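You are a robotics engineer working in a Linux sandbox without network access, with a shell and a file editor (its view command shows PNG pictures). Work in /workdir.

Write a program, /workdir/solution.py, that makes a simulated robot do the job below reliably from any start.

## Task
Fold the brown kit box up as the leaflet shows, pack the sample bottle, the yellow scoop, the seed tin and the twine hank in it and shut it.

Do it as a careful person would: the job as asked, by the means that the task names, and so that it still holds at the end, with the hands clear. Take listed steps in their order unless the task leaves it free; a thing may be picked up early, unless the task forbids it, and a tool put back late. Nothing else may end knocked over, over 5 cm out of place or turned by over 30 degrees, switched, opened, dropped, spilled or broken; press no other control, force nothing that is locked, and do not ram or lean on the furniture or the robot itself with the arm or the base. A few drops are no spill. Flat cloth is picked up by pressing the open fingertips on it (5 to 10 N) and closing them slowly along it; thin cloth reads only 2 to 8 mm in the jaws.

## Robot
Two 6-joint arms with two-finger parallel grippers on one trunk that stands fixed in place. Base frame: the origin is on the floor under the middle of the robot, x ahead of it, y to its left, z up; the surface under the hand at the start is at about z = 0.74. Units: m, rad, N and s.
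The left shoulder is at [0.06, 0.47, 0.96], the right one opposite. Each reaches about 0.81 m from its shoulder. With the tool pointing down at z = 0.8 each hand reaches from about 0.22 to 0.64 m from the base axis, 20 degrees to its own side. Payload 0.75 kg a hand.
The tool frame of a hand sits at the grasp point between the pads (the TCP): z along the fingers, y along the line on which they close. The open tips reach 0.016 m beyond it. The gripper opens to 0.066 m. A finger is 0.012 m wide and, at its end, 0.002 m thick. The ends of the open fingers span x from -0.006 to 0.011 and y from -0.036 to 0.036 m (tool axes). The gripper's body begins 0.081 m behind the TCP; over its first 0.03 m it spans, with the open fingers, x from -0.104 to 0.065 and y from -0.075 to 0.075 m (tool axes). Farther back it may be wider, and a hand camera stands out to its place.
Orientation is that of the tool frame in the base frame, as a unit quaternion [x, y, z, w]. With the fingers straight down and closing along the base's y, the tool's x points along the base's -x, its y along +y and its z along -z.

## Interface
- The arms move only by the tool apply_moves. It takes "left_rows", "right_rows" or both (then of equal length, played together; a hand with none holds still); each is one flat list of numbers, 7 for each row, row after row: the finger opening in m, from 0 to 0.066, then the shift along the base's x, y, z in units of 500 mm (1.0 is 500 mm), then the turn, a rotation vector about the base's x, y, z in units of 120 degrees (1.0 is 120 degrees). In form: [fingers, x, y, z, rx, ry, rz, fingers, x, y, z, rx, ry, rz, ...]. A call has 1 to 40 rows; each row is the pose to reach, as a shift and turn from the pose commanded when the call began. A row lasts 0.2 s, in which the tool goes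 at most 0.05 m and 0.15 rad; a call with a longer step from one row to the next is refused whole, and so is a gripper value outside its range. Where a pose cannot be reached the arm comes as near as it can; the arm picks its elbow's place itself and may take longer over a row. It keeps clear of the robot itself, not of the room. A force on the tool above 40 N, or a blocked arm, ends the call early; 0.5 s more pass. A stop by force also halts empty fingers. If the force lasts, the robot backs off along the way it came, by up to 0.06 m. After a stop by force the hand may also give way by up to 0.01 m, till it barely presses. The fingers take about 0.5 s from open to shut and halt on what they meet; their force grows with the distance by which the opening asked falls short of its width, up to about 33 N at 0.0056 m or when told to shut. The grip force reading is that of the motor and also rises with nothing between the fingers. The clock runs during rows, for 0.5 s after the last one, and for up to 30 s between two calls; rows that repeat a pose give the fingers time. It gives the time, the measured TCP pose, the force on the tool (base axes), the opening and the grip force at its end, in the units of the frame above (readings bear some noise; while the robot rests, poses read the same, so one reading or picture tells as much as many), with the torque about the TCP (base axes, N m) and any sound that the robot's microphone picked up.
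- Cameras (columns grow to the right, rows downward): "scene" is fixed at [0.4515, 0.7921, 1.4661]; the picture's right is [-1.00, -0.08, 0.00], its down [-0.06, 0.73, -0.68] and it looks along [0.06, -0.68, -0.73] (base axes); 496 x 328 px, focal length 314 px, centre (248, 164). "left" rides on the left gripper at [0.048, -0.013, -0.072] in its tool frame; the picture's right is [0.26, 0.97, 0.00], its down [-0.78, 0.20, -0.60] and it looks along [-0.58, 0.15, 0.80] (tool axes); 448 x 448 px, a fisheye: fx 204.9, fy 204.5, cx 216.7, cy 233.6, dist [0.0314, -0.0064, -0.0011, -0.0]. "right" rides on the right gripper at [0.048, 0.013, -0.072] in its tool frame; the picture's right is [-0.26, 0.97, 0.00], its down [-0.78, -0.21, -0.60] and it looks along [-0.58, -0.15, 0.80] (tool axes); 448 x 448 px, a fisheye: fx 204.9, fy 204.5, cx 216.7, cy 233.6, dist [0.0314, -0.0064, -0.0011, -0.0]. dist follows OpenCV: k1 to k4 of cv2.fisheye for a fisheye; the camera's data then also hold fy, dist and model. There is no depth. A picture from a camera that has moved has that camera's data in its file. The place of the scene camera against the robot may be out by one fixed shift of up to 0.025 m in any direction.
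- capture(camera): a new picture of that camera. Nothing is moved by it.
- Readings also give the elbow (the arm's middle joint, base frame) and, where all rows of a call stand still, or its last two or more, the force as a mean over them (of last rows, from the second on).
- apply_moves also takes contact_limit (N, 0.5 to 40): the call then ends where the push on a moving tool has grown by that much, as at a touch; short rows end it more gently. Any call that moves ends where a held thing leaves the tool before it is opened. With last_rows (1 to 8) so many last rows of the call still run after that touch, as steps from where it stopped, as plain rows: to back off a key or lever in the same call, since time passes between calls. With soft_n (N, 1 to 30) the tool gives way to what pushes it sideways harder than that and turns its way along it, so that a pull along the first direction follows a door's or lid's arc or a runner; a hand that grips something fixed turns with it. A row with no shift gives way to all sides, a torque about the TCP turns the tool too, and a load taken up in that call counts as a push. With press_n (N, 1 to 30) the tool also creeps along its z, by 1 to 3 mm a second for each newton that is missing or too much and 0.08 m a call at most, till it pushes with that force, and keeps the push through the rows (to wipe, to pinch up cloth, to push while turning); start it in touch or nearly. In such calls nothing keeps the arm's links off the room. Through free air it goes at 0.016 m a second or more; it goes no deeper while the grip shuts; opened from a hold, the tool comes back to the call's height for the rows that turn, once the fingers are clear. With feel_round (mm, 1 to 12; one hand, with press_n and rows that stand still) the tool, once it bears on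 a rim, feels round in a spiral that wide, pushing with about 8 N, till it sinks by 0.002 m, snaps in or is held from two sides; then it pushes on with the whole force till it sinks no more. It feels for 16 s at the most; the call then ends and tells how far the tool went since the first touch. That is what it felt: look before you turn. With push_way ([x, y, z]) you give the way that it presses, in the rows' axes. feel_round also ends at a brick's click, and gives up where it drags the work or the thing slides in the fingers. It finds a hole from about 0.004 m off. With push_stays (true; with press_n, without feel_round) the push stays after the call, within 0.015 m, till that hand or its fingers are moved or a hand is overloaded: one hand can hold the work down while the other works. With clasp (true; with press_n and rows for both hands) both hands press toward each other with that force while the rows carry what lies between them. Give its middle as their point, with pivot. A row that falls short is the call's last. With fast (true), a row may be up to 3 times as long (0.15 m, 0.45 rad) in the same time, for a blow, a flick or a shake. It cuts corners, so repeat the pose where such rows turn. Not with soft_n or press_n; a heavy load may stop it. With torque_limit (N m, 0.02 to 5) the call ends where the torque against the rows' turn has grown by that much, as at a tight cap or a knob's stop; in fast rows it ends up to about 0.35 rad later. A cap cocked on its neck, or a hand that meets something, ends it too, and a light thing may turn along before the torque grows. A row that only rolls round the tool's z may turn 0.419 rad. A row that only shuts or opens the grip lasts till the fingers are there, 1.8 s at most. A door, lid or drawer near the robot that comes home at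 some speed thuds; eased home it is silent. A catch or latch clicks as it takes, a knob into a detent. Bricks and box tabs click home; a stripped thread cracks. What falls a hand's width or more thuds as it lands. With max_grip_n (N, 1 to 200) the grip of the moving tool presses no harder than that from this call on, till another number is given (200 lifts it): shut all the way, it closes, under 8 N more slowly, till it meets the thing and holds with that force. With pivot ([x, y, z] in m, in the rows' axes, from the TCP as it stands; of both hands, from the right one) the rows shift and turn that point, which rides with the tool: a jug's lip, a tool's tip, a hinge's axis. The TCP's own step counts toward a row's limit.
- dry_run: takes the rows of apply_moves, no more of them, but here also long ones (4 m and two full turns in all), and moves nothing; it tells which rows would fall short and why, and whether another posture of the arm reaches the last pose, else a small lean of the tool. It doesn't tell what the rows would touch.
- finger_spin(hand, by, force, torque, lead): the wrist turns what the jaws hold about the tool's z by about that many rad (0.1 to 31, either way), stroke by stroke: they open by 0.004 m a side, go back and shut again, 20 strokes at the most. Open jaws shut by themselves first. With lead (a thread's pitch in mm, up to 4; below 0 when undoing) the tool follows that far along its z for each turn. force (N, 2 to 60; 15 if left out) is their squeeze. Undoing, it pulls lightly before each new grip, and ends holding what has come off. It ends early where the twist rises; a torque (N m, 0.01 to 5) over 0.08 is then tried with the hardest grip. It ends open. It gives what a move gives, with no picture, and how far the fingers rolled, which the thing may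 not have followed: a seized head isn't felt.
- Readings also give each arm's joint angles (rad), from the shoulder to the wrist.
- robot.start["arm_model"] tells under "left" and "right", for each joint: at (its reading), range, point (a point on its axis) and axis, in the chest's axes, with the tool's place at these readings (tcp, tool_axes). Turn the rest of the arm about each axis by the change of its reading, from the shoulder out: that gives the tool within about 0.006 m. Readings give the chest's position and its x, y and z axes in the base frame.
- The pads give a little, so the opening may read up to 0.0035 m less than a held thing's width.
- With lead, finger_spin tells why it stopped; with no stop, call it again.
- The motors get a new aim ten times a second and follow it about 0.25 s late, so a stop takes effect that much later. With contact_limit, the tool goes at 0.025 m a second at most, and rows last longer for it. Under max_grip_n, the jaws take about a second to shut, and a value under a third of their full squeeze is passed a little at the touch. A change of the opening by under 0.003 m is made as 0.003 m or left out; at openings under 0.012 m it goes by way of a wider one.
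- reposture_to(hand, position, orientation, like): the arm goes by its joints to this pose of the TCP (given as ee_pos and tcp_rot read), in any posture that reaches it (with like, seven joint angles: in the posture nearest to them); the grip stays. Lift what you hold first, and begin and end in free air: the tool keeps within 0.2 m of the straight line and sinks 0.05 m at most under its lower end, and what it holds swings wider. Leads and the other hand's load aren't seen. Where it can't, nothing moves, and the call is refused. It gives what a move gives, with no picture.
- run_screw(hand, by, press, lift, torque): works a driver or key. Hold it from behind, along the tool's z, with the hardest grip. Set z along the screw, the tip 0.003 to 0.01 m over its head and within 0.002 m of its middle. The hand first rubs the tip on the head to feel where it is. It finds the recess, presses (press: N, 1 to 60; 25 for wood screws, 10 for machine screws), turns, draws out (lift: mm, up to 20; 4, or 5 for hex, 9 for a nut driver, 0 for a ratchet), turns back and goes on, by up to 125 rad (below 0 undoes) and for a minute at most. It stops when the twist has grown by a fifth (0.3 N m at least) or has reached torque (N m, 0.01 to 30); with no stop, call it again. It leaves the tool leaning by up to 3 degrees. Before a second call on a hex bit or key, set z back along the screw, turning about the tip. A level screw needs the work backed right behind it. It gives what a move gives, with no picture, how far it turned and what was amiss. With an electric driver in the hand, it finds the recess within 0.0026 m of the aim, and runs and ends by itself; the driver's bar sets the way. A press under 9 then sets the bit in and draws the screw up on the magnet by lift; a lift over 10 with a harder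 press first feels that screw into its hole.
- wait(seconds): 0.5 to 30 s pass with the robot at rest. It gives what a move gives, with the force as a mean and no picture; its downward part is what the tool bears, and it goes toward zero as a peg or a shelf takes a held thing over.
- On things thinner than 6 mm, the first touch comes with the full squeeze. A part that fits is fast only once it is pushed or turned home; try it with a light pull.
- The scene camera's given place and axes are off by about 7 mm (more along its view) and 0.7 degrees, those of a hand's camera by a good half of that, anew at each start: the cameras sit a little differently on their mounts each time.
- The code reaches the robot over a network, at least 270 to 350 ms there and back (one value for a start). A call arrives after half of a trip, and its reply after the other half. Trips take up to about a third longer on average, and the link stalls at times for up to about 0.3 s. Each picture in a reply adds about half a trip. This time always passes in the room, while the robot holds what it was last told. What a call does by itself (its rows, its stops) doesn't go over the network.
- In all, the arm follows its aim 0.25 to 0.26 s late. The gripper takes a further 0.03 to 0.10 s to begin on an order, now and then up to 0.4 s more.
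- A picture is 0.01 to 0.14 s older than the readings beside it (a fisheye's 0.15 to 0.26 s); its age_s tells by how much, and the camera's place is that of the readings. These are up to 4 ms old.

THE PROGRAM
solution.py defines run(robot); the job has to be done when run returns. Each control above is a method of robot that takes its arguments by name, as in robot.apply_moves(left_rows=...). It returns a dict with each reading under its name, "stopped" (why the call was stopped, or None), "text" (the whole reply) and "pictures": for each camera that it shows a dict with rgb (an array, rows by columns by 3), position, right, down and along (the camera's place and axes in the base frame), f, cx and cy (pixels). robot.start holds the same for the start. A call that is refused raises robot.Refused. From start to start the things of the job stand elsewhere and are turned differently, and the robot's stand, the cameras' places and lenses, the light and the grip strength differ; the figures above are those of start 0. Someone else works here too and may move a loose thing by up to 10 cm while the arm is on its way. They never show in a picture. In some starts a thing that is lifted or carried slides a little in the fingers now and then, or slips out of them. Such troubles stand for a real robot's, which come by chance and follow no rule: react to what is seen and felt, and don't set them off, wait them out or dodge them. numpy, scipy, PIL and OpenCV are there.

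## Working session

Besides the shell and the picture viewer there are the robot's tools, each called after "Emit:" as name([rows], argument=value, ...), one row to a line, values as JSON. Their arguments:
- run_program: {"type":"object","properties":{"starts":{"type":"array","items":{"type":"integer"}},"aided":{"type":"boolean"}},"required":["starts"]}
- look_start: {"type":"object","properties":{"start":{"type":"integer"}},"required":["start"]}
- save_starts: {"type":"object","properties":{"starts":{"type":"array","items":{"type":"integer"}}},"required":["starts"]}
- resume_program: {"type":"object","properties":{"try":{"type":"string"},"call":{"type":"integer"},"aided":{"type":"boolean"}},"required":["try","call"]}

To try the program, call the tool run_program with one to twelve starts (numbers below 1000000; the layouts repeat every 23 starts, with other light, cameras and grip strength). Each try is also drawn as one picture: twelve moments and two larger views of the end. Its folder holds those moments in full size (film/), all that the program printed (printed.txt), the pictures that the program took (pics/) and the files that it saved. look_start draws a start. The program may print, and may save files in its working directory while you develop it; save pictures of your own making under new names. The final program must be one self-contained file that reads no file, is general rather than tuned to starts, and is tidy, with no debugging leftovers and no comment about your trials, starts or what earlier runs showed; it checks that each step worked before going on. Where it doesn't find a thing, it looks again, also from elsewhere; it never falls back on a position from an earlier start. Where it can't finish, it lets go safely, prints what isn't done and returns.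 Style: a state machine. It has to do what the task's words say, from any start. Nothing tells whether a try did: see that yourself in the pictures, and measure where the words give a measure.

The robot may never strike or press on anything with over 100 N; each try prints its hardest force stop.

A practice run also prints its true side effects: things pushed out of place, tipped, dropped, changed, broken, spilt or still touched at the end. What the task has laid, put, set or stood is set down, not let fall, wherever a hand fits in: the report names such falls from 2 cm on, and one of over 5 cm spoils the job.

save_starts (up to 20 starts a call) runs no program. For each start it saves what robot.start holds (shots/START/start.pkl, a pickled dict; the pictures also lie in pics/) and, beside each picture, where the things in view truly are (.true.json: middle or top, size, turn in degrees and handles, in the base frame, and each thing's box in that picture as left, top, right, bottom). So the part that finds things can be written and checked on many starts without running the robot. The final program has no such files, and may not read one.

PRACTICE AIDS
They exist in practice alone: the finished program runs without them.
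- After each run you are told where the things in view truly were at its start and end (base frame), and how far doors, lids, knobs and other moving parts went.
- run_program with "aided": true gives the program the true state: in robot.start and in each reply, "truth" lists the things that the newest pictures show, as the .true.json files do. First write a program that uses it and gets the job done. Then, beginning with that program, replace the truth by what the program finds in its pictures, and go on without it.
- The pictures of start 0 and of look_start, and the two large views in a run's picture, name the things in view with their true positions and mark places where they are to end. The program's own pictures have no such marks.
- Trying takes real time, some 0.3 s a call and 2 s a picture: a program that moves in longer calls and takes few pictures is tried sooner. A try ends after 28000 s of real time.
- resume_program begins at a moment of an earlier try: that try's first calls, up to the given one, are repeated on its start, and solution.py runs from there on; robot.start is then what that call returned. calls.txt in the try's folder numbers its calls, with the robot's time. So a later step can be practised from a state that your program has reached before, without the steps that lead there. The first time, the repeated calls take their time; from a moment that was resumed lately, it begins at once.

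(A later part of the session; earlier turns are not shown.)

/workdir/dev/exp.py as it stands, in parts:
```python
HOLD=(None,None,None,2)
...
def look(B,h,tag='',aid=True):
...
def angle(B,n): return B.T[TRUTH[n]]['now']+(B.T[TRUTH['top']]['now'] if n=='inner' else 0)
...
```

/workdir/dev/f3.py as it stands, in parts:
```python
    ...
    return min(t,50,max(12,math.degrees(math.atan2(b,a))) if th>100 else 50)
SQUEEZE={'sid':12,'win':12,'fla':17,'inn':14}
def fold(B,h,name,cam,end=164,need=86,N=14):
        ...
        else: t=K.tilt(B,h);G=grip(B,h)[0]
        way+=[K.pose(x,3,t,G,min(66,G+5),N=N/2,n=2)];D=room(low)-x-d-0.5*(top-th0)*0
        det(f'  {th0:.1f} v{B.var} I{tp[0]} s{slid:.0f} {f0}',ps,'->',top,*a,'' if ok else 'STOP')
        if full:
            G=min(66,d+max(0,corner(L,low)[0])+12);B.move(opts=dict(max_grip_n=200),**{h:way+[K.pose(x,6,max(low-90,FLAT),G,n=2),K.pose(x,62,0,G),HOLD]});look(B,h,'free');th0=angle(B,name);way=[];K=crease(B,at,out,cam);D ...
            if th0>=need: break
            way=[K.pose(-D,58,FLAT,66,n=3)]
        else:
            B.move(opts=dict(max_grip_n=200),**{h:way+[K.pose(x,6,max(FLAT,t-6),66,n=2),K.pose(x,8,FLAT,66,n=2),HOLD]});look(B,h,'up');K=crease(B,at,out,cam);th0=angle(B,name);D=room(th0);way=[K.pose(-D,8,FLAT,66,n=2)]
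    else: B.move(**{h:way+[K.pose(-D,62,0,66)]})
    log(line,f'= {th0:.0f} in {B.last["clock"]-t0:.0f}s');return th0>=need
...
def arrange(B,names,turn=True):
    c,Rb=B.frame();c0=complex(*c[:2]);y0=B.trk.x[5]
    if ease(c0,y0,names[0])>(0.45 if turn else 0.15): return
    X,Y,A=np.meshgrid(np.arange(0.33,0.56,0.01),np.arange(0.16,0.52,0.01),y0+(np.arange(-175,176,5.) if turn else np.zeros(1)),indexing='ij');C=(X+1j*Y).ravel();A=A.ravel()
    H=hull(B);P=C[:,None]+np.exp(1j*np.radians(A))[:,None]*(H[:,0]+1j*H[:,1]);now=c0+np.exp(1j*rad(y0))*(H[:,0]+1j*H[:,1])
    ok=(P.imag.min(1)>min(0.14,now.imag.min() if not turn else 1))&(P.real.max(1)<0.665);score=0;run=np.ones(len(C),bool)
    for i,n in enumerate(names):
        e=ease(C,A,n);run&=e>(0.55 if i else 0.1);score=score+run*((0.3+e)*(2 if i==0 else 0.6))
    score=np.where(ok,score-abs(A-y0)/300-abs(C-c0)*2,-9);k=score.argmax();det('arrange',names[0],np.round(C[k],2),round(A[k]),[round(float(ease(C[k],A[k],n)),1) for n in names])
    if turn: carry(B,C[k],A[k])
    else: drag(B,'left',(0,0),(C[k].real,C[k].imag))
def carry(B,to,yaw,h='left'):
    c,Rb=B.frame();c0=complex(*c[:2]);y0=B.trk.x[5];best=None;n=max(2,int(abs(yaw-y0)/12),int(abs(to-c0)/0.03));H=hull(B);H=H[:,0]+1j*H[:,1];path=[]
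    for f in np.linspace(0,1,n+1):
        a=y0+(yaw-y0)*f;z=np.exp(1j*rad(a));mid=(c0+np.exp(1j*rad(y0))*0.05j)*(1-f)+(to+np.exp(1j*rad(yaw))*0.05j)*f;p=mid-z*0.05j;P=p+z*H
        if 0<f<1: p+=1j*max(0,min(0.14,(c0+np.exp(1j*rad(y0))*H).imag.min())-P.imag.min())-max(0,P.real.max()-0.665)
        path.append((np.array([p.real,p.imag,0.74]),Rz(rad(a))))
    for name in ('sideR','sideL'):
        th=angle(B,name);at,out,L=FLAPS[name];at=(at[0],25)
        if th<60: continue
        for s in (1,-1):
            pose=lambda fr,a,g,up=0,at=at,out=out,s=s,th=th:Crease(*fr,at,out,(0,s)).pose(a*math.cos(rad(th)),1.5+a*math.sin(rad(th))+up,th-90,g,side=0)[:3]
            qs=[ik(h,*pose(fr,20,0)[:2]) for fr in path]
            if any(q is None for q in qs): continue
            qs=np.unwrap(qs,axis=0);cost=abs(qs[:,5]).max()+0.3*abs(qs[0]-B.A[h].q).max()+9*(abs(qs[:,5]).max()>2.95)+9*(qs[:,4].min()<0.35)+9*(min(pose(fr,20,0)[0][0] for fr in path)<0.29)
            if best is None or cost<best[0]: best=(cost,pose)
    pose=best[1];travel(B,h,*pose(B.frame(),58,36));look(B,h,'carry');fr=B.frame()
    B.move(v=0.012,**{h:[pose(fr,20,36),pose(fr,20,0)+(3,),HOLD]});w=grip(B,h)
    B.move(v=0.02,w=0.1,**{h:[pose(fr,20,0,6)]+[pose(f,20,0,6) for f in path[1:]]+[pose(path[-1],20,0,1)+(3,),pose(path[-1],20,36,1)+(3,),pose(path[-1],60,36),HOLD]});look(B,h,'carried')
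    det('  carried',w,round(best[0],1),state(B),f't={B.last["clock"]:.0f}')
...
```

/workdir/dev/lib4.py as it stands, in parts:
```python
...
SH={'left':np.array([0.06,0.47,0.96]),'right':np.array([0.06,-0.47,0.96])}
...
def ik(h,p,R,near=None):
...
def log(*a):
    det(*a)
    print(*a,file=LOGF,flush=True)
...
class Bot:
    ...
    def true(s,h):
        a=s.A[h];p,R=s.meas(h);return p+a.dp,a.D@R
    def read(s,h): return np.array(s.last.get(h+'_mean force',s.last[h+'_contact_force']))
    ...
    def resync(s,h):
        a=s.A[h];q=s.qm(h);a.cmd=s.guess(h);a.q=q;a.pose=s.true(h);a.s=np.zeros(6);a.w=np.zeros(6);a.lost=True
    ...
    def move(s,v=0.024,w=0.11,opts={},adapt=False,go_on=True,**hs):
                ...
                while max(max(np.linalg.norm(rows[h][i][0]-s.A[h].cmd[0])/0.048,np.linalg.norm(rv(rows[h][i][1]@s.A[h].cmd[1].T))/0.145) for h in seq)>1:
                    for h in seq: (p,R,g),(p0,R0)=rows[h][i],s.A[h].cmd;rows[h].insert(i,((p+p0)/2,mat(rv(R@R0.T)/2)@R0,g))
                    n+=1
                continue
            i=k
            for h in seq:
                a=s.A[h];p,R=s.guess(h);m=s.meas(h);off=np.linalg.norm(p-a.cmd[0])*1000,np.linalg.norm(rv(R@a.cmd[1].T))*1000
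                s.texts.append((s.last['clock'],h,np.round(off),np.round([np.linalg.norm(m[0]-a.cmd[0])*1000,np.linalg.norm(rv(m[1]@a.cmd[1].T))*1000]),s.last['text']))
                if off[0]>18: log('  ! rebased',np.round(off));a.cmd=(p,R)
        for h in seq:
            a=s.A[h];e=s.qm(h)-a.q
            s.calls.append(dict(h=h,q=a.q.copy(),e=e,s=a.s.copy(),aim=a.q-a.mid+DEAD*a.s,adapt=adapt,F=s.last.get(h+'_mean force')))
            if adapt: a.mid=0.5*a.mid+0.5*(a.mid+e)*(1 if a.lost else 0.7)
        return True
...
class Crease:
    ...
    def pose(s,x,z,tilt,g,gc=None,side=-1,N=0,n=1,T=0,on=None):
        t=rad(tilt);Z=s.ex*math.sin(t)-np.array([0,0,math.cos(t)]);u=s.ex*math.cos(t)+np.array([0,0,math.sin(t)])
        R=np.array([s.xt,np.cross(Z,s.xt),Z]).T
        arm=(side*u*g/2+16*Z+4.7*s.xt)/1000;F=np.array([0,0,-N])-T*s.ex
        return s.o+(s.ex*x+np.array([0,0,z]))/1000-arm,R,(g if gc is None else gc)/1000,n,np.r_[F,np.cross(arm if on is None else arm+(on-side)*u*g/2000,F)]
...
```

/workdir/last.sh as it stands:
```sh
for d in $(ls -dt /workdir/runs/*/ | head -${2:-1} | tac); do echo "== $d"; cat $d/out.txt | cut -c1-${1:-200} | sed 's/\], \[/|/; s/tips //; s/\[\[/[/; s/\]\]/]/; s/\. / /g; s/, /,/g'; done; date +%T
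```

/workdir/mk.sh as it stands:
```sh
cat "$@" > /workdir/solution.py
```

Emit:
run_program(starts=[1,6,0], aided=true)

```text
start 1: the program ran to its end; ended at 608 s after 315 calls; force stops 4, the hardest at 46 N; side effects: kit right side is still touched; picture: runs/035_start1/film.png
truly, at the start (base frame, m): brown kit box middle [0.434, 0.327, 0.741], turned 26.0 degrees; sample bottle middle [0.506, -0.09, 0.759], turned -125.0 degrees; brown kit box inside top [0.433, 0.329, 0.743], turned 26.0 degrees; yellow scoop middle [0.445, -0.178, 0.759], turned -125.0 degrees; seed tin middle [0.441, -0.035, 0.759], turned -125.0 degrees; twine hank middle [0.378, -0.125, 0.759], turned -125.0 degrees; brown kit box left front ear middle [0.364, 0.192, 0.741], turned to -0.0 degrees (shut 90.0, open 0.0); brown kit box left side middle [0.324, 0.273, 0.741], turned to 0.0 degrees (shut 90.0, open 0.0); brown kit box front wall middle [0.473, 0.248, 0.741], turned to -0.0 degrees (shut 90.0, open 0.0); brown kit box wall top middle [0.484, 0.226, 0.741], turned to -0.0 degrees (shut 90.0, open 0.0); brown kit box inner wall middle [0.495, 0.204, 0.741], turned to -0.0 degrees (shut 90.0, open 0.0); goods board middle [0.442, -0.103, 0.748], turned -125.0 degrees; brown kit box left back ear middle [0.285, 0.352, 0.741], turned to 0.0 degrees (shut 90.0, open 0.0); brown kit box back wall middle [0.395, 0.406, 0.741], turned to -0.0 degrees (shut 90.0, open 0.0); brown kit box right front ear middle [0.584, 0.3, 0.741], turned to -0.0 degrees (shut 90.0, open 0.0); brown kit box right side middle [0.545, 0.381, 0.741], turned to 0.0 degrees (shut 90.0, open 0.0)
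truly, at the end (base frame, m): brown kit box middle [0.51, 0.43, 0.742], turned 144.0 degrees; sample bottle middle [0.506, -0.09, 0.759], turned -125.0 degrees; brown kit box inside top [0.509, 0.429, 0.743], turned 144.0 degrees; yellow scoop middle [0.445, -0.178, 0.759], turned -125.0 degrees; seed tin middle [0.441, -0.035, 0.759], turned -125.0 degrees; twine hank middle [0.378, -0.125, 0.759], turned -125.0 degrees; brown kit box right side middle [0.424, 0.493, 0.763], turned to 75.5 degrees (shut 90.0, open 0.0); brown kit box right back ear middle [0.372, 0.423, 0.762], turned to -1.2 degrees (shut 90.0, open 0.0); brown kit box right front ear middle [0.479, 0.565, 0.763], turned to 6.3 degrees (shut 90.0, open 0.0); brown kit box back wall middle [0.458, 0.359, 0.741], turned to 0.1 degrees (shut 90.0, open 0.0); brown kit box front wall middle [0.562, 0.502, 0.742], turned to 0.3 degrees (shut 90.0, open 0.0); brown kit box right lid wing middle [0.316, 0.356, 0.743], turned to 4.4 degrees (shut 90.0, open 0.0); brown kit box wall top middle [0.577, 0.522, 0.742], turned to -0.2 degrees (shut 90.0, open 0.0); brown kit box lid middle [0.409, 0.292, 0.742], turned to 0.0 degrees (shut 90.0, open 0.0); brown kit box inner wall middle [0.591, 0.542, 0.742], turned to 0.9 degrees (shut 90.0, open 0.0); brown kit box left side middle [0.598, 0.367, 0.762], turned to 71.4 degrees (shut 90.0, open 0.0)
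truly, parts that move: brown kit box left front ear turns from 90 (shut) to 0 (open) degrees: -0 at the start, -11.8 to 0.1 on the way, -0.3 at the end; brown kit box left side turns from 90 (shut) to 0 (open) degrees: 0 at the start, 0 to 140 on the way, 71.4 at the end; brown kit box front wall turns from 90 (shut) to 0 (open) degrees: -0 at the start, -1.6 to 0.7 on the way, 0.3 at the end; brown kit box wall top turns from 90 (shut) to 0 (open) degrees: -0 at the start, -0.2 to 0.4 on the way, -0.2 at the end; brown kit box inner wall turns from 90 (shut) to 0 (open) degrees: -0 at the start, -0 to 0.9 on the way, 0.9 at the end; brown kit box left back ear turns from 90 (shut) to 0 (open) degrees: 0 at the start, -11.8 to 0.1 on the way, -0.3 at the end; brown kit box back wall turns from 90 (shut) to 0 (open) degrees: -0 at the start, -3.9 to 0.5 on the way, 0.1 at the end; brown kit box right front ear turns from 90 (shut) to 0 (open) degrees: -0 at the start, -1.2 to 6.3 on the way, 6.3 at the end

start 6: the program ran to its end; ended at 150 s after 74 calls; force stops 0; side effects: none; picture: runs/035_start6/film.png
truly, at the start (base frame, m): brown kit box middle [0.433, 0.147, 0.741], turned 20.0 degrees; sample bottle middle [0.425, -0.279, 0.759], turned 86.0 degrees; brown kit box inside top [0.432, 0.148, 0.743], turned 20.0 degrees; yellow scoop middle [0.432, -0.173, 0.759], turned 86.0 degrees; seed tin middle [0.51, -0.293, 0.759], turned 86.0 degrees; twine hank middle [0.517, -0.183, 0.759], turned 86.0 degrees; goods board middle [0.473, -0.235, 0.748], turned 86.0 degrees; brown kit box left side middle [0.317, 0.105, 0.741], turned to 0.0 degrees (shut 90.0, open 0.0); brown kit box left front ear middle [0.347, 0.02, 0.741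], turned to -0.0 degrees (shut 90.0, open 0.0); brown kit box front wall middle [0.462, 0.063, 0.741], turned to -0.0 degrees (shut 90.0, open 0.0); brown kit box left back ear middle [0.288, 0.188, 0.741], turned to 0.0 degrees (shut 90.0, open 0.0); brown kit box wall top middle [0.471, 0.04, 0.741], turned to -0.0 degrees (shut 90.0, open 0.0); brown kit box inner wall middle [0.479, 0.017, 0.741], turned to -0.0 degrees (shut 90.0, open 0.0); brown kit box back wall middle [0.403, 0.23, 0.741], turned to -0.0 degrees (shut 90.0, open 0.0); brown kit box left lid wing middle [0.268, 0.273, 0.741], turned to 0.0 degrees (shut 90.0, open 0.0); brown kit box lid middle [0.375, 0.308, 0.741], turned to -0.0 degrees (shut 90.0, open 0.0)
truly, at the end (base frame, m): brown kit box middle [0.22, 0.122, 0.741], turned 4.0 degrees; sample bottle middle [0.425, -0.279, 0.759], turned 86.0 degrees; brown kit box inside top [0.22, 0.124, 0.743], turned 4.0 degrees; yellow scoop middle [0.432, -0.173, 0.759], turned 86.0 degrees; seed tin middle [0.51, -0.293, 0.759], turned 86.0 degrees; twine hank middle [0.517, -0.183, 0.759], turned 86.0 degrees; brown kit box right side middle [0.337, 0.131, 0.756], turned to 42.7 degrees (shut 90.0, open 0.0); brown kit box right front ear middle [0.344, 0.041, 0.756], turned to -0.0 degrees (shut 90.0, open 0.0); brown kit box right back ear middle [0.33, 0.218, 0.756], turned to 0.0 degrees (shut 90.0, open 0.0); brown kit box front wall middle [0.227, 0.034, 0.742], turned to 0.1 degrees (shut 90.0, open 0.0); brown kit box wall top middle [0.229, 0.009, 0.742], turned to -0.0 degrees (shut 90.0, open 0.0); brown kit box back wall middle [0.213, 0.21, 0.741], turned to -0.0 degrees (shut 90.0, open 0.0); brown kit box inner wall middle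 [0.231, -0.015, 0.742], turned to -0.0 degrees (shut 90.0, open 0.0); brown kit box right lid wing middle [0.319, 0.304, 0.742], turned to 0.0 degrees (shut 90.0, open 0.0); brown kit box lid middle [0.207, 0.293, 0.741], turned to 0.0 degrees (shut 90.0, open 0.0); goods board middle [0.473, -0.235, 0.748], turned 86.0 degrees
truly, parts that move: brown kit box left side turns from 90 (shut) to 0 (open) degrees: 0 at the start, 0 to 0.1 on the way, 0 at the end; brown kit box left front ear turns from 90 (shut) to 0 (open) degrees: -0 at the start, -0 to -0 on the way, 0 at the end; brown kit box front wall turns from 90 (shut) to 0 (open) degrees: -0 at the start, -0 to 0.1 on the way, 0.1 at the end; brown kit box left back ear turns from 90 (shut) to 0 (open) degrees: 0 at the start, 0 to 0 on the way, 0 at the end; brown kit box wall top turns from 90 (shut) to 0 (open) degrees: -0 at the start, -0 to -0 on the way, -0 at the end; brown kit box inner wall turns from 90 (shut) to 0 (open) degrees: -0 at the start, -0 to -0 on the way, -0 at the end; brown kit box back wall turns from 90 (shut) to 0 (open) degrees: -0 at the start, -0 to -0 on the way, -0 at the end; brown kit box left lid wing turns from 90 (shut) to 0 (open) degrees: 0 at the start, 0 to 0 on the way, 0 at the end

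start 0: the program ran to its end; ended at 137 s after 79 calls; force stops 0; side effects: none; picture: runs/035_start0/film.png
truly, at the start (base frame, m): brown kit box middle [0.47, 0.252, 0.741], turned -11.0 degrees; sample bottle middle [0.573, -0.021, 0.759], turned -90.0 degrees; brown kit box inside top [0.47, 0.254, 0.743], turned -11.0 degrees; yellow scoop middle [0.574, -0.127, 0.759], turned -90.0 degrees; seed tin middle [0.488, -0.013, 0.759], turned -90.0 degrees; twine hank middle [0.489, -0.123, 0.759], turned -90.0 degrees; brown kit box left front ear middle [0.332, 0.187, 0.741], turned to -0.0 degrees (shut 90.0, open 0.0); brown kit box left side middle [0.349, 0.276, 0.741], turned to 0.0 degrees (shut 90.0, open 0.0); brown kit box wall top middle [0.448, 0.141, 0.741], turned to -0.0 degrees (shut 90.0, open 0.0); brown kit box inner wall middle [0.444, 0.117, 0.741], turned to -0.0 degrees (shut 90.0, open 0.0); brown kit box front wall middle [0.453, 0.166, 0.741], turned to -0.0 degrees (shut 90.0, open 0.0); goods board middle [0.528, -0.068, 0.748], turned -90.0 degrees; brown kit box left back ear middle [0.366, 0.362, 0.741], turned to 0.0 degrees (shut 90.0, open 0.0); brown kit box back wall middle [0.487, 0.339, 0.741], turned to -0.0 degrees (shut 90.0, open 0.0); brown kit box right front ear middle [0.574, 0.14, 0.741], turned to -0.0 degrees (shut 90.0, open 0.0); brown kit box right side middle [0.591, 0.229, 0.741], turned to 0.0 degrees (shut 90.0, open 0.0)
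truly, at the end (base frame, m): brown kit box middle [0.532, 0.235, 0.742], turned -9.0 degrees; sample bottle middle [0.573, -0.021, 0.759], turned -90.0 degrees; brown kit box inside top [0.532, 0.237, 0.743], turned -9.0 degrees; yellow scoop middle [0.574, -0.127, 0.759], turned -90.0 degrees; seed tin middle [0.488, -0.013, 0.759], turned -90.0 degrees; twine hank middle [0.489, -0.123, 0.759], turned -90.0 degrees; brown kit box left side middle [0.411, 0.254, 0.747], turned to 14.7 degrees (shut 90.0, open 0.0); brown kit box left front ear middle [0.398, 0.164, 0.747], turned to 0.0 degrees (shut 90.0, open 0.0); brown kit box left back ear middle [0.425, 0.34, 0.747], turned to 0.0 degrees (shut 90.0, open 0.0); brown kit box front wall middle [0.519, 0.148, 0.742], turned to 0.1 degrees (shut 90.0, open 0.0); brown kit box back wall middle [0.545, 0.323, 0.742], turned to -0.0 degrees (shut 90.0, open 0.0); brown kit box wall top middle [0.515, 0.124, 0.742], turned to -0.0 degrees (shut 90.0, open 0.0); brown kit box inner wall middle [0.512, 0.099, 0.742], turned to -0.0 degrees (shut 90.0, open 0.0); brown kit box left lid wing middle [0.447, 0.424, 0.742], turned to 0.0 degrees (shut 90.0, open 0.0); brown kit box lid middle [0.558, 0.405, 0.741], turned to 0.0 degrees (shut 90.0, open 0.0); brown kit box right side middle [0.654, 0.217, 0.742], turned to 0.0 degrees (shut 90.0, open 0.0)
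truly, parts that move: brown kit box left front ear turns from 90 (shut) to 0 (open) degrees: -0 at the start, -0 to -0 on the way, 0 at the end; brown kit box left side turns from 90 (shut) to 0 (open) degrees: 0 at the start, 0 to 27.8 on the way, 14.7 at the end; brown kit box wall top turns from 90 (shut) to 0 (open) degrees: -0 at the start, -0 to -0 on the way, -0 at the end; brown kit box inner wall turns from 90 (shut) to 0 (open) degrees: -0 at the start, -0 to -0 on the way, -0 at the end; brown kit box front wall turns from 90 (shut) to 0 (open) degrees: -0 at the start, -0 to 0.1 on the way, 0.1 at the end; brown kit box left back ear turns from 90 (shut) to 0 (open) degrees: 0 at the start, 0 to 0 on the way, 0 at the end; brown kit box back wall turns from 90 (shut) to 0 (open) degrees: -0 at the start, -0 to -0 on the way, -0 at the end; brown kit box right front ear turns from 90 (shut) to 0 (open) degrees: -0 at the start, -0 to -0 on the way, -0 at the end
```

```bash
cd /workdir && bash last.sh 170 3
```

```text
== /workdir/runs/035_start0/
  ! rebased [21 63.]
  ! rebased [20 57.]
  ! rebased [19 47.]
  ! rebased [21 57.]
  ! rebased [18 58.]
  ! rebased [19 52.]
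  ! rebased [25 73.]
  ! rebased [25 80.]
  ! rebased [18 50.]
  ! rebased [19 58.]
  ! rebased [20 60.]
  ! rebased [18 47.]
  ! rebased [26 76.]
  ! rebased [27 84.]
  ! rebased [20 60.]
  ! rebased [19 52.]
  ! rebased [24 73.]
  ! rebased [25 71.]
sideL psi158 r0.37 0 A2>0! 0 A1>1! 0 A2>1! 1 A1>0! 0 A2>2! 2 A1>28 7 B2>11! 11 B1>15! = 15 in 127s
== /workdir/runs/035_start6/
  ! rebased [31 65.]
  ! rebased [31 59.]
  ! rebased [23 47.]
  ! rebased [22 53.]
  ! rebased [19 50.]
  ! rebased [19 52.]
  ! rebased [20 54.]
  ! rebased [20 51.]
  ! rebased [19 52.]
  ! rebased [20 51.]
  ! rebased [19 47.]
  ! rebased [21 54.]
  ! rebased [30 71.]
  ! rebased [21 59.]
sideR psi50 r0.49 0 A2>26 6 B1>9! 9 B2>11! 10 B1>13! 13 B2>44! 19 B1>48 22 Z2>67! 35 Z1>80! = 43 in 132s
== /workdir/runs/035_start1/
  ! rebased [18 49.]
  ! rebased [18 49.]
  ! rebased [23 58.]
  ! rebased [23 60.]
  ! rebased [22 62.]
  ! rebased [23 62.]
  ! rebased [22 50.]
  ! rebased [21 47.]
  ! rebased [24 72.]
  ! row 2 (left hand): the force on the tool passed its limit a 15
  ! rebased [ 36 101.]
  ! rebased [31 85.]
  ! rebased [26 80.]
  ! rebased [24 84.]
  ! rebased [21 83.]
  ! rebased [23 83.]
sideL psi122 r0.37 0 A3>0! 0 A2>0! 0 A3>0! 0 A2>0! 0 A3>29 10 B2>54 24 Z3>140 = 75 in 118s
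  ! row 15 (left hand): the force on the tool passed its limit  22
sideR psi61 r0.34 0 A0>29 8 B3>50 23 Z0>134 71 Z3>110! 71 Z0>133 = 76 in 77s
  ! rebased [19 38.]
  ! rebased [20 33.]
  ! rebased [21 36.]
  ! rebased [21 44.]
  ! rebased [35 80.]
  ! rebased [33 76.]
  ! rebased [18 36.]
  ! rebased [22 44.]
  ! rebased [19 40.]
  ! rebased [19 42.]
  ! rebased [22 52.]
  ! rebased [21 43.]
wingR psi80 r0.50 0 A1>0! 0 A0>0! 0 A1>1! 1 A0>0! 0 A1>0! 0 A0>2! 2 A1>2! 2 A0>4! = 4 in 125s
  ! rebased [19 44.]
  ! rebased [21 49.]
  ! rebased [20 41.]
  ! rebased [21 46.]
  ! rebased [22 56.]
  ! rebased [19 49.]
  ! row 29 (left hand): the force on the tool passed its limit  35
wingL psi66 r0.48 0 A1>5! 5 B0>6! 6 Z1>17! 17 Z0>67! 0 A1>12! -0 A0>12! 0 A1>12! 0 A0>12! = 12 in 145s
  ! rebased [22 57.]
  ! rebased [21 55.]
  ! row 1 (left hand): the force on the tool passed its limit a 14
  ! rebased [23 56.]
  ! rebased [18 40.]
  ! rebased [18 58.]
  ! rebased [19 64.]
flap psi86 r0.38 1 A1>28 9 B0>57 26 Z1>165 = 90 in 48s
ried')
    ~~~~~~^^^^^^^^^^^^^^^^^^^^^^^^^^^^^^^^^^^^^^^^^^^^^^^^^^^^^^^^^^^^^^^^^^^^^^^^^^^^^^^^^^^^^^^^^^^^^^^^^^^^^^^^^^^^^^^^^^^^^^^^^^^^^^^^^^^^^^^^^^^^^^^^^^^^^^^^^^^^
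  File "solution.py",line 99,in move
    if q is None or (q>HI).any() or (q<LO).any() or abs(q[4])<0.2: raise RuntimeError(f'unreachable {h} {p} {q}')
                                                                   ^^^^^^^^^^^^^^^^^^^^^^^^^^^^^^^^^^^^^^^^^^^^^^
RuntimeError: unreachable left [0.6153 0.4792 0.8152] None

04:49:56
```

```bash
cd /workdir && python3 - <<'E'
import pickle,collections,re
c=collections.Counter()
for s in (0,1,6):
    T=pickle.load(open(f'runs/035_start{s}/texts.pkl','rb'))
    for t in T:
        for l in t[4].split('\n'): c[(t[2] is None,re.sub(r'[-\d.]+','#',l)[:170])]+=1
for k,v in c.items(): print(v,k)
T=pickle.load(open(f'runs/035_start0/texts.pkl','rb'))
for t in T[:8]:
    if t[2] is not None: print(t[:4],[l for l in t[4].split('\n') if l.startswith(('left_contact','left_mom','left_mean'))])
E
```

```text
163 (True, 'taken')
291 (False, 'clock: #')
291 (False, 'left_ee_pos: [#, #, #]')
291 (False, 'left_tcp_rot: [#, #, #, #]')
291 (False, 'left_contact_force: [#, #, #]')
291 (False, 'left_moment: [#, #, #]')
291 (False, 'left_gripper_width: #')
291 (False, 'left_grasp_force: #')
291 (False, 'left_joint angles: [#, #, #, #, #, #, #]')
291 (False, 'left_elbow: [#, #, #]')
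291 (False, 'right_ee_pos: [#, #, #]')
291 (False, 'right_tcp_rot: [#, #, #, #]')
291 (False, 'right_contact_force: [#, #, #]')
291 (False, 'right_moment: [#, #, #]')
291 (False, 'right_gripper_width: #')
291 (False, 'right_grasp_force: #')
291 (False, 'right_joint angles: [#, #, #, #, #, #, #]')
291 (False, 'right_elbow: [#, #, #]')
291 (False, "left joints allow a turn about the tool's z of: [#, #]")
291 (False, 'chest position: [#, #, #]')
291 (False, 'chest axes: [[#, #, #], [#, #, #], [#, #, #]]')
54 (False, 'left_mean force: [#, #, #]')
54 (False, 'right_mean force: [#, #, #]')
160 (False, 'stops so far: #, the hardest at # N')
(10.0, 'left', array([ 2., 11.]), array([1., 5.])) ['left_contact_force: [3.9, -1.6, 5.5]', 'left_moment: [0.25, 0.32, 0.07]']
(13.1, 'left', array([16., 36.]), array([12., 34.])) ['left_contact_force: [0.9, 0.2, 22.8]', 'left_moment: [0.24, -0.53, 0.07]']
(15.2, 'left', array([21., 63.]), array([ 8., 15.])) ['left_contact_force: [-12.3, 8.9, 25.6]', 'left_moment: [-0.18, -1.08, -0.05]']
(16.6, 'left', array([20., 57.]), array([12., 34.])) ['left_contact_force: [-1.8, 3.2, 2.0]', 'left_moment: [0.16, 0.3, 0.04]']
```

```bash
cd /workdir && python3 - <<'E'
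s=open('dev/lib4.py').read()
s=s.replace("                if off[0]>18: log('  ! rebased',np.round(off));a.cmd=(p,R)\n","")
open('dev/lib4.py','w').write(s)
s=open('dev/f3.py').read()
s=s.replace("""    score=np.where(ok,""","""    if turn:
        held=lambda c,a,s:(lambda p:(abs(abs(p-complex(*SH['left'][:2]))-0.39)<0.145)&(p.real>0.28))(c+np.exp(1j*np.radians(a))*complex(s*0.11,0.025))
        ok&=np.any([held(C,A,s)&(held(c0,y0,s) or len(up)==1) for up in [[s for s,n in ((1,'sideR'),(-1,'sideL')) if angle(B,n)>60]] for s in up],0)
    score=np.where(ok,""")
s=s.replace("qs=[ik(h,*pose(fr,20,0)[:2]) for fr in path]","qs=[ik(h,*pose(fr,62,0)[:2]) for fr in path]")
s=s.replace("look(B,h,'up');","settle(B,h);look(B,h,'up');")
s=s.replace("SQUEEZE=","""def settle(B,h):
    if np.linalg.norm(B.true(h)[0]-B.A[h].pose[0])>0.011: log('  ! off');p,R=B.A[h].pose;B.resync(h);B.move(**{h:[(p,R),HOLD]})
SQUEEZE=""")
open('dev/f3.py','w').write(s)
E
bash mk.sh dev/lib4.py dev/trk.py dev/exp.py dev/f3.py && python3 -m py_compile solution.py
```

```text
(no output)
```

Emit:
run_program(starts=[1,6,0], aided=true)

```text
start 1: the program ran to its end; ended at 133 s after 68 calls; force stops 2, the hardest at 45 N; side effects: none; picture: runs/036_start1/film.png
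truly, at the start (base frame, m): brown kit box middle [0.434, 0.327, 0.741], turned 26.0 degrees; sample bottle middle [0.506, -0.09, 0.759], turned -125.0 degrees; brown kit box inside top [0.433, 0.329, 0.743], turned 26.0 degrees; yellow scoop middle [0.445, -0.178, 0.759], turned -125.0 degrees; seed tin middle [0.441, -0.035, 0.759], turned -125.0 degrees; twine hank middle [0.378, -0.125, 0.759], turned -125.0 degrees; brown kit box left front ear middle [0.364, 0.192, 0.741], turned to -0.0 degrees (shut 90.0, open 0.0); brown kit box left side middle [0.324, 0.273, 0.741], turned to 0.0 degrees (shut 90.0, open 0.0); brown kit box front wall middle [0.473, 0.248, 0.741], turned to -0.0 degrees (shut 90.0, open 0.0); brown kit box wall top middle [0.484, 0.226, 0.741], turned to -0.0 degrees (shut 90.0, open 0.0); brown kit box inner wall middle [0.495, 0.204, 0.741], turned to -0.0 degrees (shut 90.0, open 0.0); goods board middle [0.442, -0.103, 0.748], turned -125.0 degrees; brown kit box left back ear middle [0.285, 0.352, 0.741], turned to 0.0 degrees (shut 90.0, open 0.0); brown kit box back wall middle [0.395, 0.406, 0.741], turned to -0.0 degrees (shut 90.0, open 0.0); brown kit box right front ear middle [0.584, 0.3, 0.741], turned to -0.0 degrees (shut 90.0, open 0.0); brown kit box right side middle [0.545, 0.381, 0.741], turned to 0.0 degrees (shut 90.0, open 0.0)
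truly, at the end (base frame, m): brown kit box middle [0.562, 0.393, 0.742], turned 33.0 degrees; sample bottle middle [0.506, -0.09, 0.759], turned -125.0 degrees; brown kit box inside top [0.561, 0.394, 0.743], turned 33.0 degrees; yellow scoop middle [0.445, -0.178, 0.759], turned -125.0 degrees; seed tin middle [0.441, -0.035, 0.759], turned -125.0 degrees; twine hank middle [0.378, -0.125, 0.759], turned -125.0 degrees; brown kit box left side middle [0.471, 0.333, 0.762], turned to 69.5 degrees (shut 90.0, open 0.0); brown kit box left front ear middle [0.52, 0.257, 0.762], turned to 0.1 degrees (shut 90.0, open 0.0); brown kit box left back ear middle [0.423, 0.406, 0.762], turned to 0.1 degrees (shut 90.0, open 0.0); brown kit box front wall middle [0.61, 0.319, 0.742], turned to 0.1 degrees (shut 90.0, open 0.0); brown kit box back wall middle [0.514, 0.467, 0.742], turned to -0.0 degrees (shut 90.0, open 0.0); brown kit box wall top middle [0.624, 0.298, 0.742], turned to 0.0 degrees (shut 90.0, open 0.0); brown kit box inner wall middle [0.637, 0.278, 0.742], turned to 0.0 degrees (shut 90.0, open 0.0); brown kit box left lid wing middle [0.372, 0.476, 0.742], turned to 1.3 degrees (shut 90.0, open 0.0); brown kit box lid middle [0.468, 0.536, 0.742], turned to 0.0 degrees (shut 90.0, open 0.0); brown kit box right side middle [0.665, 0.46, 0.742], turned to 0.2 degrees (shut 90.0, open 0.0)
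truly, parts that move: brown kit box left front ear turns from 90 (shut) to 0 (open) degrees: -0 at the start, -0.1 to 0.1 on the way, 0.1 at the end; brown kit box left side turns from 90 (shut) to 0 (open) degrees: 0 at the start, 0 to 130.4 on the way, 69.5 at the end; brown kit box front wall turns from 90 (shut) to 0 (open) degrees: -0 at the start, -0 to 0.1 on the way, 0.1 at the end; brown kit box wall top turns from 90 (shut) to 0 (open) degrees: -0 at the start, -0 to 0.1 on the way, 0 at the end; brown kit box inner wall turns from 90 (shut) to 0 (open) degrees: -0 at the start, -0 to 0.1 on the way, 0 at the end; brown kit box left back ear turns from 90 (shut) to 0 (open) degrees: 0 at the start, 0 to 0.1 on the way, 0.1 at the end; brown kit box back wall turns from 90 (shut) to 0 (open) degrees: -0 at the start, -0 to 1.9 on the way, -0 at the end; brown kit box right front ear turns from 90 (shut) to 0 (open) degrees: -0 at the start, -0 to -0 on the way, 0 at the end

start 6: the program ran to its end; ended at 621 s after 305 calls; force stops 4, the hardest at 40 N; side effects: none; picture: runs/036_start6/film.png
truly, at the start (base frame, m): brown kit box middle [0.433, 0.147, 0.741], turned 20.0 degrees; sample bottle middle [0.425, -0.279, 0.759], turned 86.0 degrees; brown kit box inside top [0.432, 0.148, 0.743], turned 20.0 degrees; yellow scoop middle [0.432, -0.173, 0.759], turned 86.0 degrees; seed tin middle [0.51, -0.293, 0.759], turned 86.0 degrees; twine hank middle [0.517, -0.183, 0.759], turned 86.0 degrees; goods board middle [0.473, -0.235, 0.748], turned 86.0 degrees; brown kit box left side middle [0.317, 0.105, 0.741], turned to 0.0 degrees (shut 90.0, open 0.0); brown kit box left front ear middle [0.347, 0.02, 0.741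], turned to -0.0 degrees (shut 90.0, open 0.0); brown kit box front wall middle [0.462, 0.063, 0.741], turned to -0.0 degrees (shut 90.0, open 0.0); brown kit box left back ear middle [0.288, 0.188, 0.741], turned to 0.0 degrees (shut 90.0, open 0.0); brown kit box wall top middle [0.471, 0.04, 0.741], turned to -0.0 degrees (shut 90.0, open 0.0); brown kit box inner wall middle [0.479, 0.017, 0.741], turned to -0.0 degrees (shut 90.0, open 0.0); brown kit box back wall middle [0.403, 0.23, 0.741], turned to -0.0 degrees (shut 90.0, open 0.0); brown kit box left lid wing middle [0.268, 0.273, 0.741], turned to 0.0 degrees (shut 90.0, open 0.0); brown kit box lid middle [0.375, 0.308, 0.741], turned to -0.0 degrees (shut 90.0, open 0.0)
truly, at the end (base frame, m): brown kit box middle [0.469, 0.358, 0.742], turned -148.0 degrees; sample bottle middle [0.425, -0.279, 0.759], turned 86.0 degrees; brown kit box inside top [0.47, 0.357, 0.743], turned -148.0 degrees; yellow scoop middle [0.432, -0.173, 0.759], turned 86.0 degrees; seed tin middle [0.51, -0.293, 0.759], turned 86.0 degrees; twine hank middle [0.517, -0.183, 0.759], turned 86.0 degrees; brown kit box inner wall middle [0.397, 0.475, 0.742], turned to 0.6 degrees (shut 90.0, open 0.0); brown kit box wall top middle [0.41, 0.454, 0.742], turned to 0.7 degrees (shut 90.0, open 0.0); brown kit box front wall middle [0.423, 0.433, 0.742], turned to -0.0 degrees (shut 90.0, open 0.0); brown kit box left front ear middle [0.513, 0.491, 0.762], turned to 0.0 degrees (shut 90.0, open 0.0); brown kit box right front ear middle [0.331, 0.379, 0.762], turned to -0.1 degrees (shut 90.0, open 0.0); brown kit box left side middle [0.56, 0.415, 0.762], turned to 74.2 degrees (shut 90.0, open 0.0); brown kit box right side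 middle [0.378, 0.302, 0.762], turned to 75.4 degrees (shut 90.0, open 0.0); brown kit box back wall middle [0.516, 0.283, 0.742], turned to -0.0 degrees (shut 90.0, open 0.0); brown kit box left back ear middle [0.606, 0.34, 0.762], turned to 0.1 degrees (shut 90.0, open 0.0); goods board middle [0.473, -0.235, 0.748], turned 86.0 degrees
truly, parts that move: brown kit box left side turns from 90 (shut) to 0 (open) degrees: 0 at the start, 0 to 140 on the way, 74.2 at the end; brown kit box left front ear turns from 90 (shut) to 0 (open) degrees: -0 at the start, -11.7 to 0.4 on the way, 0 at the end; brown kit box front wall turns from 90 (shut) to 0 (open) degrees: -0 at the start, -0.1 to 1 on the way, -0 at the end; brown kit box left back ear turns from 90 (shut) to 0 (open) degrees: 0 at the start, -11.6 to 0.5 on the way, 0.1 at the end; brown kit box wall top turns from 90 (shut) to 0 (open) degrees: -0 at the start, -0 to 15 on the way, 0.7 at the end; brown kit box inner wall turns from 90 (shut) to 0 (open) degrees: -0 at the start, -0 to 14.9 on the way, 0.6 at the end; brown kit box back wall turns from 90 (shut) to 0 (open) degrees: -0 at the start, -1 to 0.1 on the way, -0 at the end; brown kit box left lid wing turns from 90 (shut) to 0 (open) degrees: 0 at the start, 0 to 162.3 on the way, 90.4 at the end

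start 0: the program ran to its end; ended at 326 s after 152 calls; force stops 0; side effects: kit right side is still touched; picture: runs/036_start0/film.png
truly, at the start (base frame, m): brown kit box middle [0.47, 0.252, 0.741], turned -11.0 degrees; sample bottle middle [0.573, -0.021, 0.759], turned -90.0 degrees; brown kit box inside top [0.47, 0.254, 0.743], turned -11.0 degrees; yellow scoop middle [0.574, -0.127, 0.759], turned -90.0 degrees; seed tin middle [0.488, -0.013, 0.759], turned -90.0 degrees; twine hank middle [0.489, -0.123, 0.759], turned -90.0 degrees; brown kit box left front ear middle [0.332, 0.187, 0.741], turned to -0.0 degrees (shut 90.0, open 0.0); brown kit box left side middle [0.349, 0.276, 0.741], turned to 0.0 degrees (shut 90.0, open 0.0); brown kit box wall top middle [0.448, 0.141, 0.741], turned to -0.0 degrees (shut 90.0, open 0.0); brown kit box inner wall middle [0.444, 0.117, 0.741], turned to -0.0 degrees (shut 90.0, open 0.0); brown kit box front wall middle [0.453, 0.166, 0.741], turned to -0.0 degrees (shut 90.0, open 0.0); goods board middle [0.528, -0.068, 0.748], turned -90.0 degrees; brown kit box left back ear middle [0.366, 0.362, 0.741], turned to 0.0 degrees (shut 90.0, open 0.0); brown kit box back wall middle [0.487, 0.339, 0.741], turned to -0.0 degrees (shut 90.0, open 0.0); brown kit box right front ear middle [0.574, 0.14, 0.741], turned to -0.0 degrees (shut 90.0, open 0.0); brown kit box right side middle [0.591, 0.229, 0.741], turned to 0.0 degrees (shut 90.0, open 0.0)
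truly, at the end (base frame, m): brown kit box middle [0.5, 0.419, 0.742], turned 141.0 degrees; sample bottle middle [0.573, -0.021, 0.759], turned -90.0 degrees; brown kit box inside top [0.499, 0.418, 0.743], turned 141.0 degrees; yellow scoop middle [0.574, -0.127, 0.759], turned -90.0 degrees; seed tin middle [0.488, -0.013, 0.759], turned -90.0 degrees; twine hank middle [0.489, -0.123, 0.759], turned -90.0 degrees; brown kit box right side middle [0.417, 0.487, 0.762], turned to 73.5 degrees (shut 90.0, open 0.0); brown kit box right back ear middle [0.36, 0.42, 0.761], turned to -4.3 degrees (shut 90.0, open 0.0); brown kit box right front ear middle [0.472, 0.558, 0.762], turned to -4.3 degrees (shut 90.0, open 0.0); brown kit box back wall middle [0.445, 0.351, 0.742], turned to 0.0 degrees (shut 90.0, open 0.0); brown kit box right lid wing middle [0.316, 0.345, 0.757], turned to 90.5 degrees (shut 90.0, open 0.0); brown kit box front wall middle [0.556, 0.488, 0.741], turned to -0.0 degrees (shut 90.0, open 0.0); brown kit box wall top middle [0.572, 0.507, 0.741], turned to 0.0 degrees (shut 90.0, open 0.0); brown kit box lid middle [0.393, 0.286, 0.742], turned to -0.0 degrees (shut 90.0, open 0.0); brown kit box inner wall middle [0.587, 0.526, 0.742], turned to 0.0 degrees (shut 90.0, open 0.0); brown kit box left side middle [0.585, 0.35, 0.762], turned to 68.3 degrees (shut 90.0, open 0.0)
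truly, parts that move: brown kit box left front ear turns from 90 (shut) to 0 (open) degrees: -0 at the start, -14.8 to 0.3 on the way, 0.3 at the end; brown kit box left side turns from 90 (shut) to 0 (open) degrees: 0 at the start, 0 to 142 on the way, 68.3 at the end; brown kit box wall top turns from 90 (shut) to 0 (open) degrees: -0 at the start, -0 to -0 on the way, 0 at the end; brown kit box inner wall turns from 90 (shut) to 0 (open) degrees: -0 at the start, -0 to -0 on the way, 0 at the end; brown kit box front wall turns from 90 (shut) to 0 (open) degrees: -0 at the start, -0.1 to 0.1 on the way, -0 at the end; brown kit box left back ear turns from 90 (shut) to 0 (open) degrees: 0 at the start, -14.8 to 0.4 on the way, 0.3 at the end; brown kit box back wall turns from 90 (shut) to 0 (open) degrees: -0 at the start, -0.2 to 0.2 on the way, 0 at the end; brown kit box right front ear turns from 90 (shut) to 0 (open) degrees: -0 at the start, -16.4 to 0.1 on the way, -4.3 at the end
```

```bash
cd /workdir && bash last.sh 170 3
```

```text
== /workdir/runs/036_start1/
  ! row 1 (left hand): the force on the tool passed its limit a 15
  ! row 7 (left hand): the force on the tool passed its limit a 29
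sideL psi122 r0.37 0 A3>0! 0 A2>29 12 B3>59 27 Z2>28! 7 B3>15! 15 B2>52 23 Z3>78! 45 Z2>130 = 70 in 116s
== /workdir/runs/036_start0/
sideL psi158 r0.37 0 A2>29 11 B1>21! 21 Z2>142 = 74 in 44s
sideR psi64 r0.33 0 A3>0! 0 A2>3! 3 B3>6! 6 B2>57 27 Z3>142 = 75 in 73s
wingR psi80 r0.50 0 A0>6! 5 Z3>166 = 91 in 35s
wingL psi79 r0.48 0 A0>27 7 Z3>166 = 93 in 33s
flap psi87 r0.37 0 A0>1! 1 A3>4! 4 B0>46 15 Z3>161 = 89 in 58s
^^^^^^^^^^^^^^^^^^^^^^^^^^^^^^^^^^^^^^^^^^^^^^^^^^^^^^^^^^^^^^^^^^^^^^^^^^^^^^^^^^^^^^^^^^^^^^^^^^^^^^^^^^^^^^^^^^^^^^^^^^^^^^^^
  File "solution.py",line 99,in move
    if q is None or (q>HI).any() or (q<LO).any() or abs(q[4])<0.2: raise RuntimeError(f'unreachable {h} {p} {q}')
                                                                   ^^^^^^^^^^^^^^^^^^^^^^^^^^^^^^^^^^^^^^^^^^^^^^
RuntimeError: unreachable left [0.3771 0.4274 0.7821] [ 0.1108  0.2174  2.4491  0.1622  0.1866 -2.0237]

== /workdir/runs/036_start6/
sideR psi50 r0.49 0 A2>0! 0 A1>0! 0 A2>28 7 B1>48 22 Z2>139 = 76 in 80s
  ! row 14 (left hand): the force on the tool passed its limit  14
  ! row 16 (left hand): the force on the tool passed its limit  16
  ! row 18 (left hand): the force on the tool passed its limit  30
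sideL psi66 r0.32 0 A3>0! 0 A2>3! 3 B3>4! 4 B2>5! 5 B3>10! 10 B2>23! 23 Z3>42! 23 Z2>140 = 75 in 121s
wingR psi79 r0.48 0 A3>0! 0 A2>3! 3 B3>42 18 Z2>170 = 97 in 60s
wingL psi75 r0.49 0 A3>26 6 Z2>162 = 90 in 40s
  ! row 26 (left hand): the force on the tool passed its limit  34
flap psi84 r0.39 0 A3>0! 0 A2>26 7 Z3>8! 8 Z2>38! 28 Z3>167 = 93 in 89s
inner psi122 r0.33 2 A0>29 1 A3>29 2 A0>29 1 A3>29 1 A0>30 1 A3>30 1 A0>29 1 A3>30 = 1 in 121s
05:08:09
```

```bash
cd /workdir; grep -hE " v[02] " runs/036_start{0,1,6}/det.txt | sed 's/, /,/g; s/  */ /g' | awk '{print}' | cut -c1-130 | head -40
```

```text
 0.0 v2 I[-18.3,2.4] s-0 23:4,3,24 [6.3,16.9] -> 28 28.6 (58.2,10.9) 32:6,4,22 [-17.3,1.6] 18 
 21.1 v2 I[-21.1,3.1] s0 25:-5,-2,26 [] -> 140 141.5 (10.8,21.5) 24:12,4,16 [-18.6,-1.1] 50 
 0.0 v2 I[-17.9,2.1] s-0 19:2,-4,20 [5.6,13.2] -> 28 2.6 (54.0,0.1) 11:-1,7,18 [-20.4,2.0] 17 
 6.3 v2 I[-19.7,1.6] s-0 19:-2,2,21 [0.0,8.9] -> 58 57.4 (49.2,5.6) 34:2,7,23 [-17.5,-0.0] 35 
 0.0 v0 I[-29.0,1.7] s-0 18:-3,2,20 [7.0,16.1] -> 28 5.6 (55.2,0.0) 15:3,11,20 [-32.2,1.5] 12 
 0.1 v0 I[-29.5,2.8] s-1 22:-3,11,21 [8.7,16.9] -> 28 26.9 (60.0,9.6) 21:6,4,22 [-30.9,5.3] 12 
 0.1 v0 I[-28.4,2.7] s-0 22:-0,2,24 [7.2,16.4] -> 28 1.0 (56.0,0.0) 34:3,5,26 [-30.1,1.9] 13 
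 4.1 v0 I[-28.0,2.5] s-0 22:1,0,24 [5.6] -> 45 45.5 (54.8,1.6) 36:4,6,27 [-29.5,0.8] 20 
 0.2 v2 I[-18.5,2.5] s-0 22:0,-2,24 [6.4,14.2] -> 28 29.0 (58.7,11.6) 36:7,6,25 [-18.6,2.6] 17 
 27.1 v2 I[-17.1,3.2] s-4 32:1,1,34 [] -> 140 27.7 (62.7,0.0) 11:-4,-8,8 [-22.6,3.3] 1 STOP
 14.8 v2 I[-21.0,3.2] s0 16:-7,-9,13 [] -> 58 52.1 (47.9,0.7) 23:4,2,11 [-21.4,2.0] 26 
 45.1 v2 I[-26.1,4.2] s0 12:0,4,13 [] -> 140 130.3 (12.9,0.0) 30:16,13,15 [-27.9,1.5] 42 
 0.2 v2 I[-21.7,2.5] s0 27:-11,14,23 [3.8,8.1,13.0] -> 28 0.0 (52.5,0.1) 22:5,6,22 [-17.1,1.9] 17 
 0.1 v2 I[-17.5,2.8] s0 22:5,-8,21 [3.8,7.2,3.4,10.7] -> 28 27.6 (51.9,10.5) 22:4,6,24 [-11.6,2.3] 20 
 22.1 v2 I[-22.1,3.6] s0 25:-10,13,22 [] -> 140 139.0 (11.1,4.4) 32:3,9,31 [-16.9,5.5] 50 
 0.0 v2 I[-20.0,1.8] s0 14:-1,1,16 [0.0,6.5,6.8,13.2] -> 28 2.6 (50.2,0.2) 13:2,7,17 [-16.4,2.6] 18 
 3.5 v2 I[-19.0,1.3] s0 15:-0,3,17 [2.1,4.8] -> 45 4.9 (44.1,0.1) 28:3,3,22 [-14.9,3.9] 28 
 10.2 v2 I[-21.4,1.5] s0 20:-2,8,19 [3.3,8.5] -> 58 22.9 (55.4,0.1) 4:-2,-3,-0 [-15.0,4.5] 28 STOP
 23.4 v2 I[-20.6,2.6] s1 6:-0,1,7 [] -> 140 140.0 (12.0,8.3) 29:3,10,25 [-18.8,6.4] 49 
 0.1 v2 I[-31.0,1.2] s-0 17:-1,-1,18 [5.1,13.5] -> 28 3.2 (55.4,0.0) 13:3,12,19 [-33.6,3.7] 12 
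 18.3 v2 I[-32.9,1.5] s0 20:1,-2,21 [] -> 164 169.7 (4.8,22.0) 17:1,-7,17 [-32.4,8.1] 47 
 6.5 v2 I[-30.7,2.8] s-0 20:-3,1,22 [1.6,3.9,11.0] -> 164 162.3 (6.5,19.2) 31:-0,10,30 [-26.7,4.8] 50 
 0.1 v2 I[-27.6,3.3] s-0 22:-2,6,23 [2.7,8.7,20.7] -> 28 25.8 (56.1,5.8) 31:7,-3,25 [-24.8,3.8] 13 
 7.6 v2 I[-26.3,2.2] s-0 21:0,8,22 [4.4] -> 164 37.8 (27.5,0.1) 4:-2,-2,1 [-16.4,12.2] 50 STOP
 1.5 v0 I[-15.6,1.7] s0 16:1,1,18 [6.4,12.8] -> 28 29.1 (60.5,8.9) 36:10,2,25 [-14.7,3.4] 18 
 1.5 v0 I[-14.4,1.2] s-0 21:5,5,22 [6.7,12.8] -> 28 29.1 (59.2,8.9) 38:9,5,28 [-13.6,3.9] 18 
 1.3 v0 I[-16.3,1.4] s0 20:-1,-1,21 [6.9,13.2] -> 28 29.5 (61.1,8.6) 37:10,1,27 [-14.7,3.8] 18 
 1.1 v0 I[-16.9,1.6] s0 18:-2,-1,20 [6.1,13.1] -> 28 29.4 (61.7,9.3) 36:10,1,26 [-15.8,3.7] 18 
```

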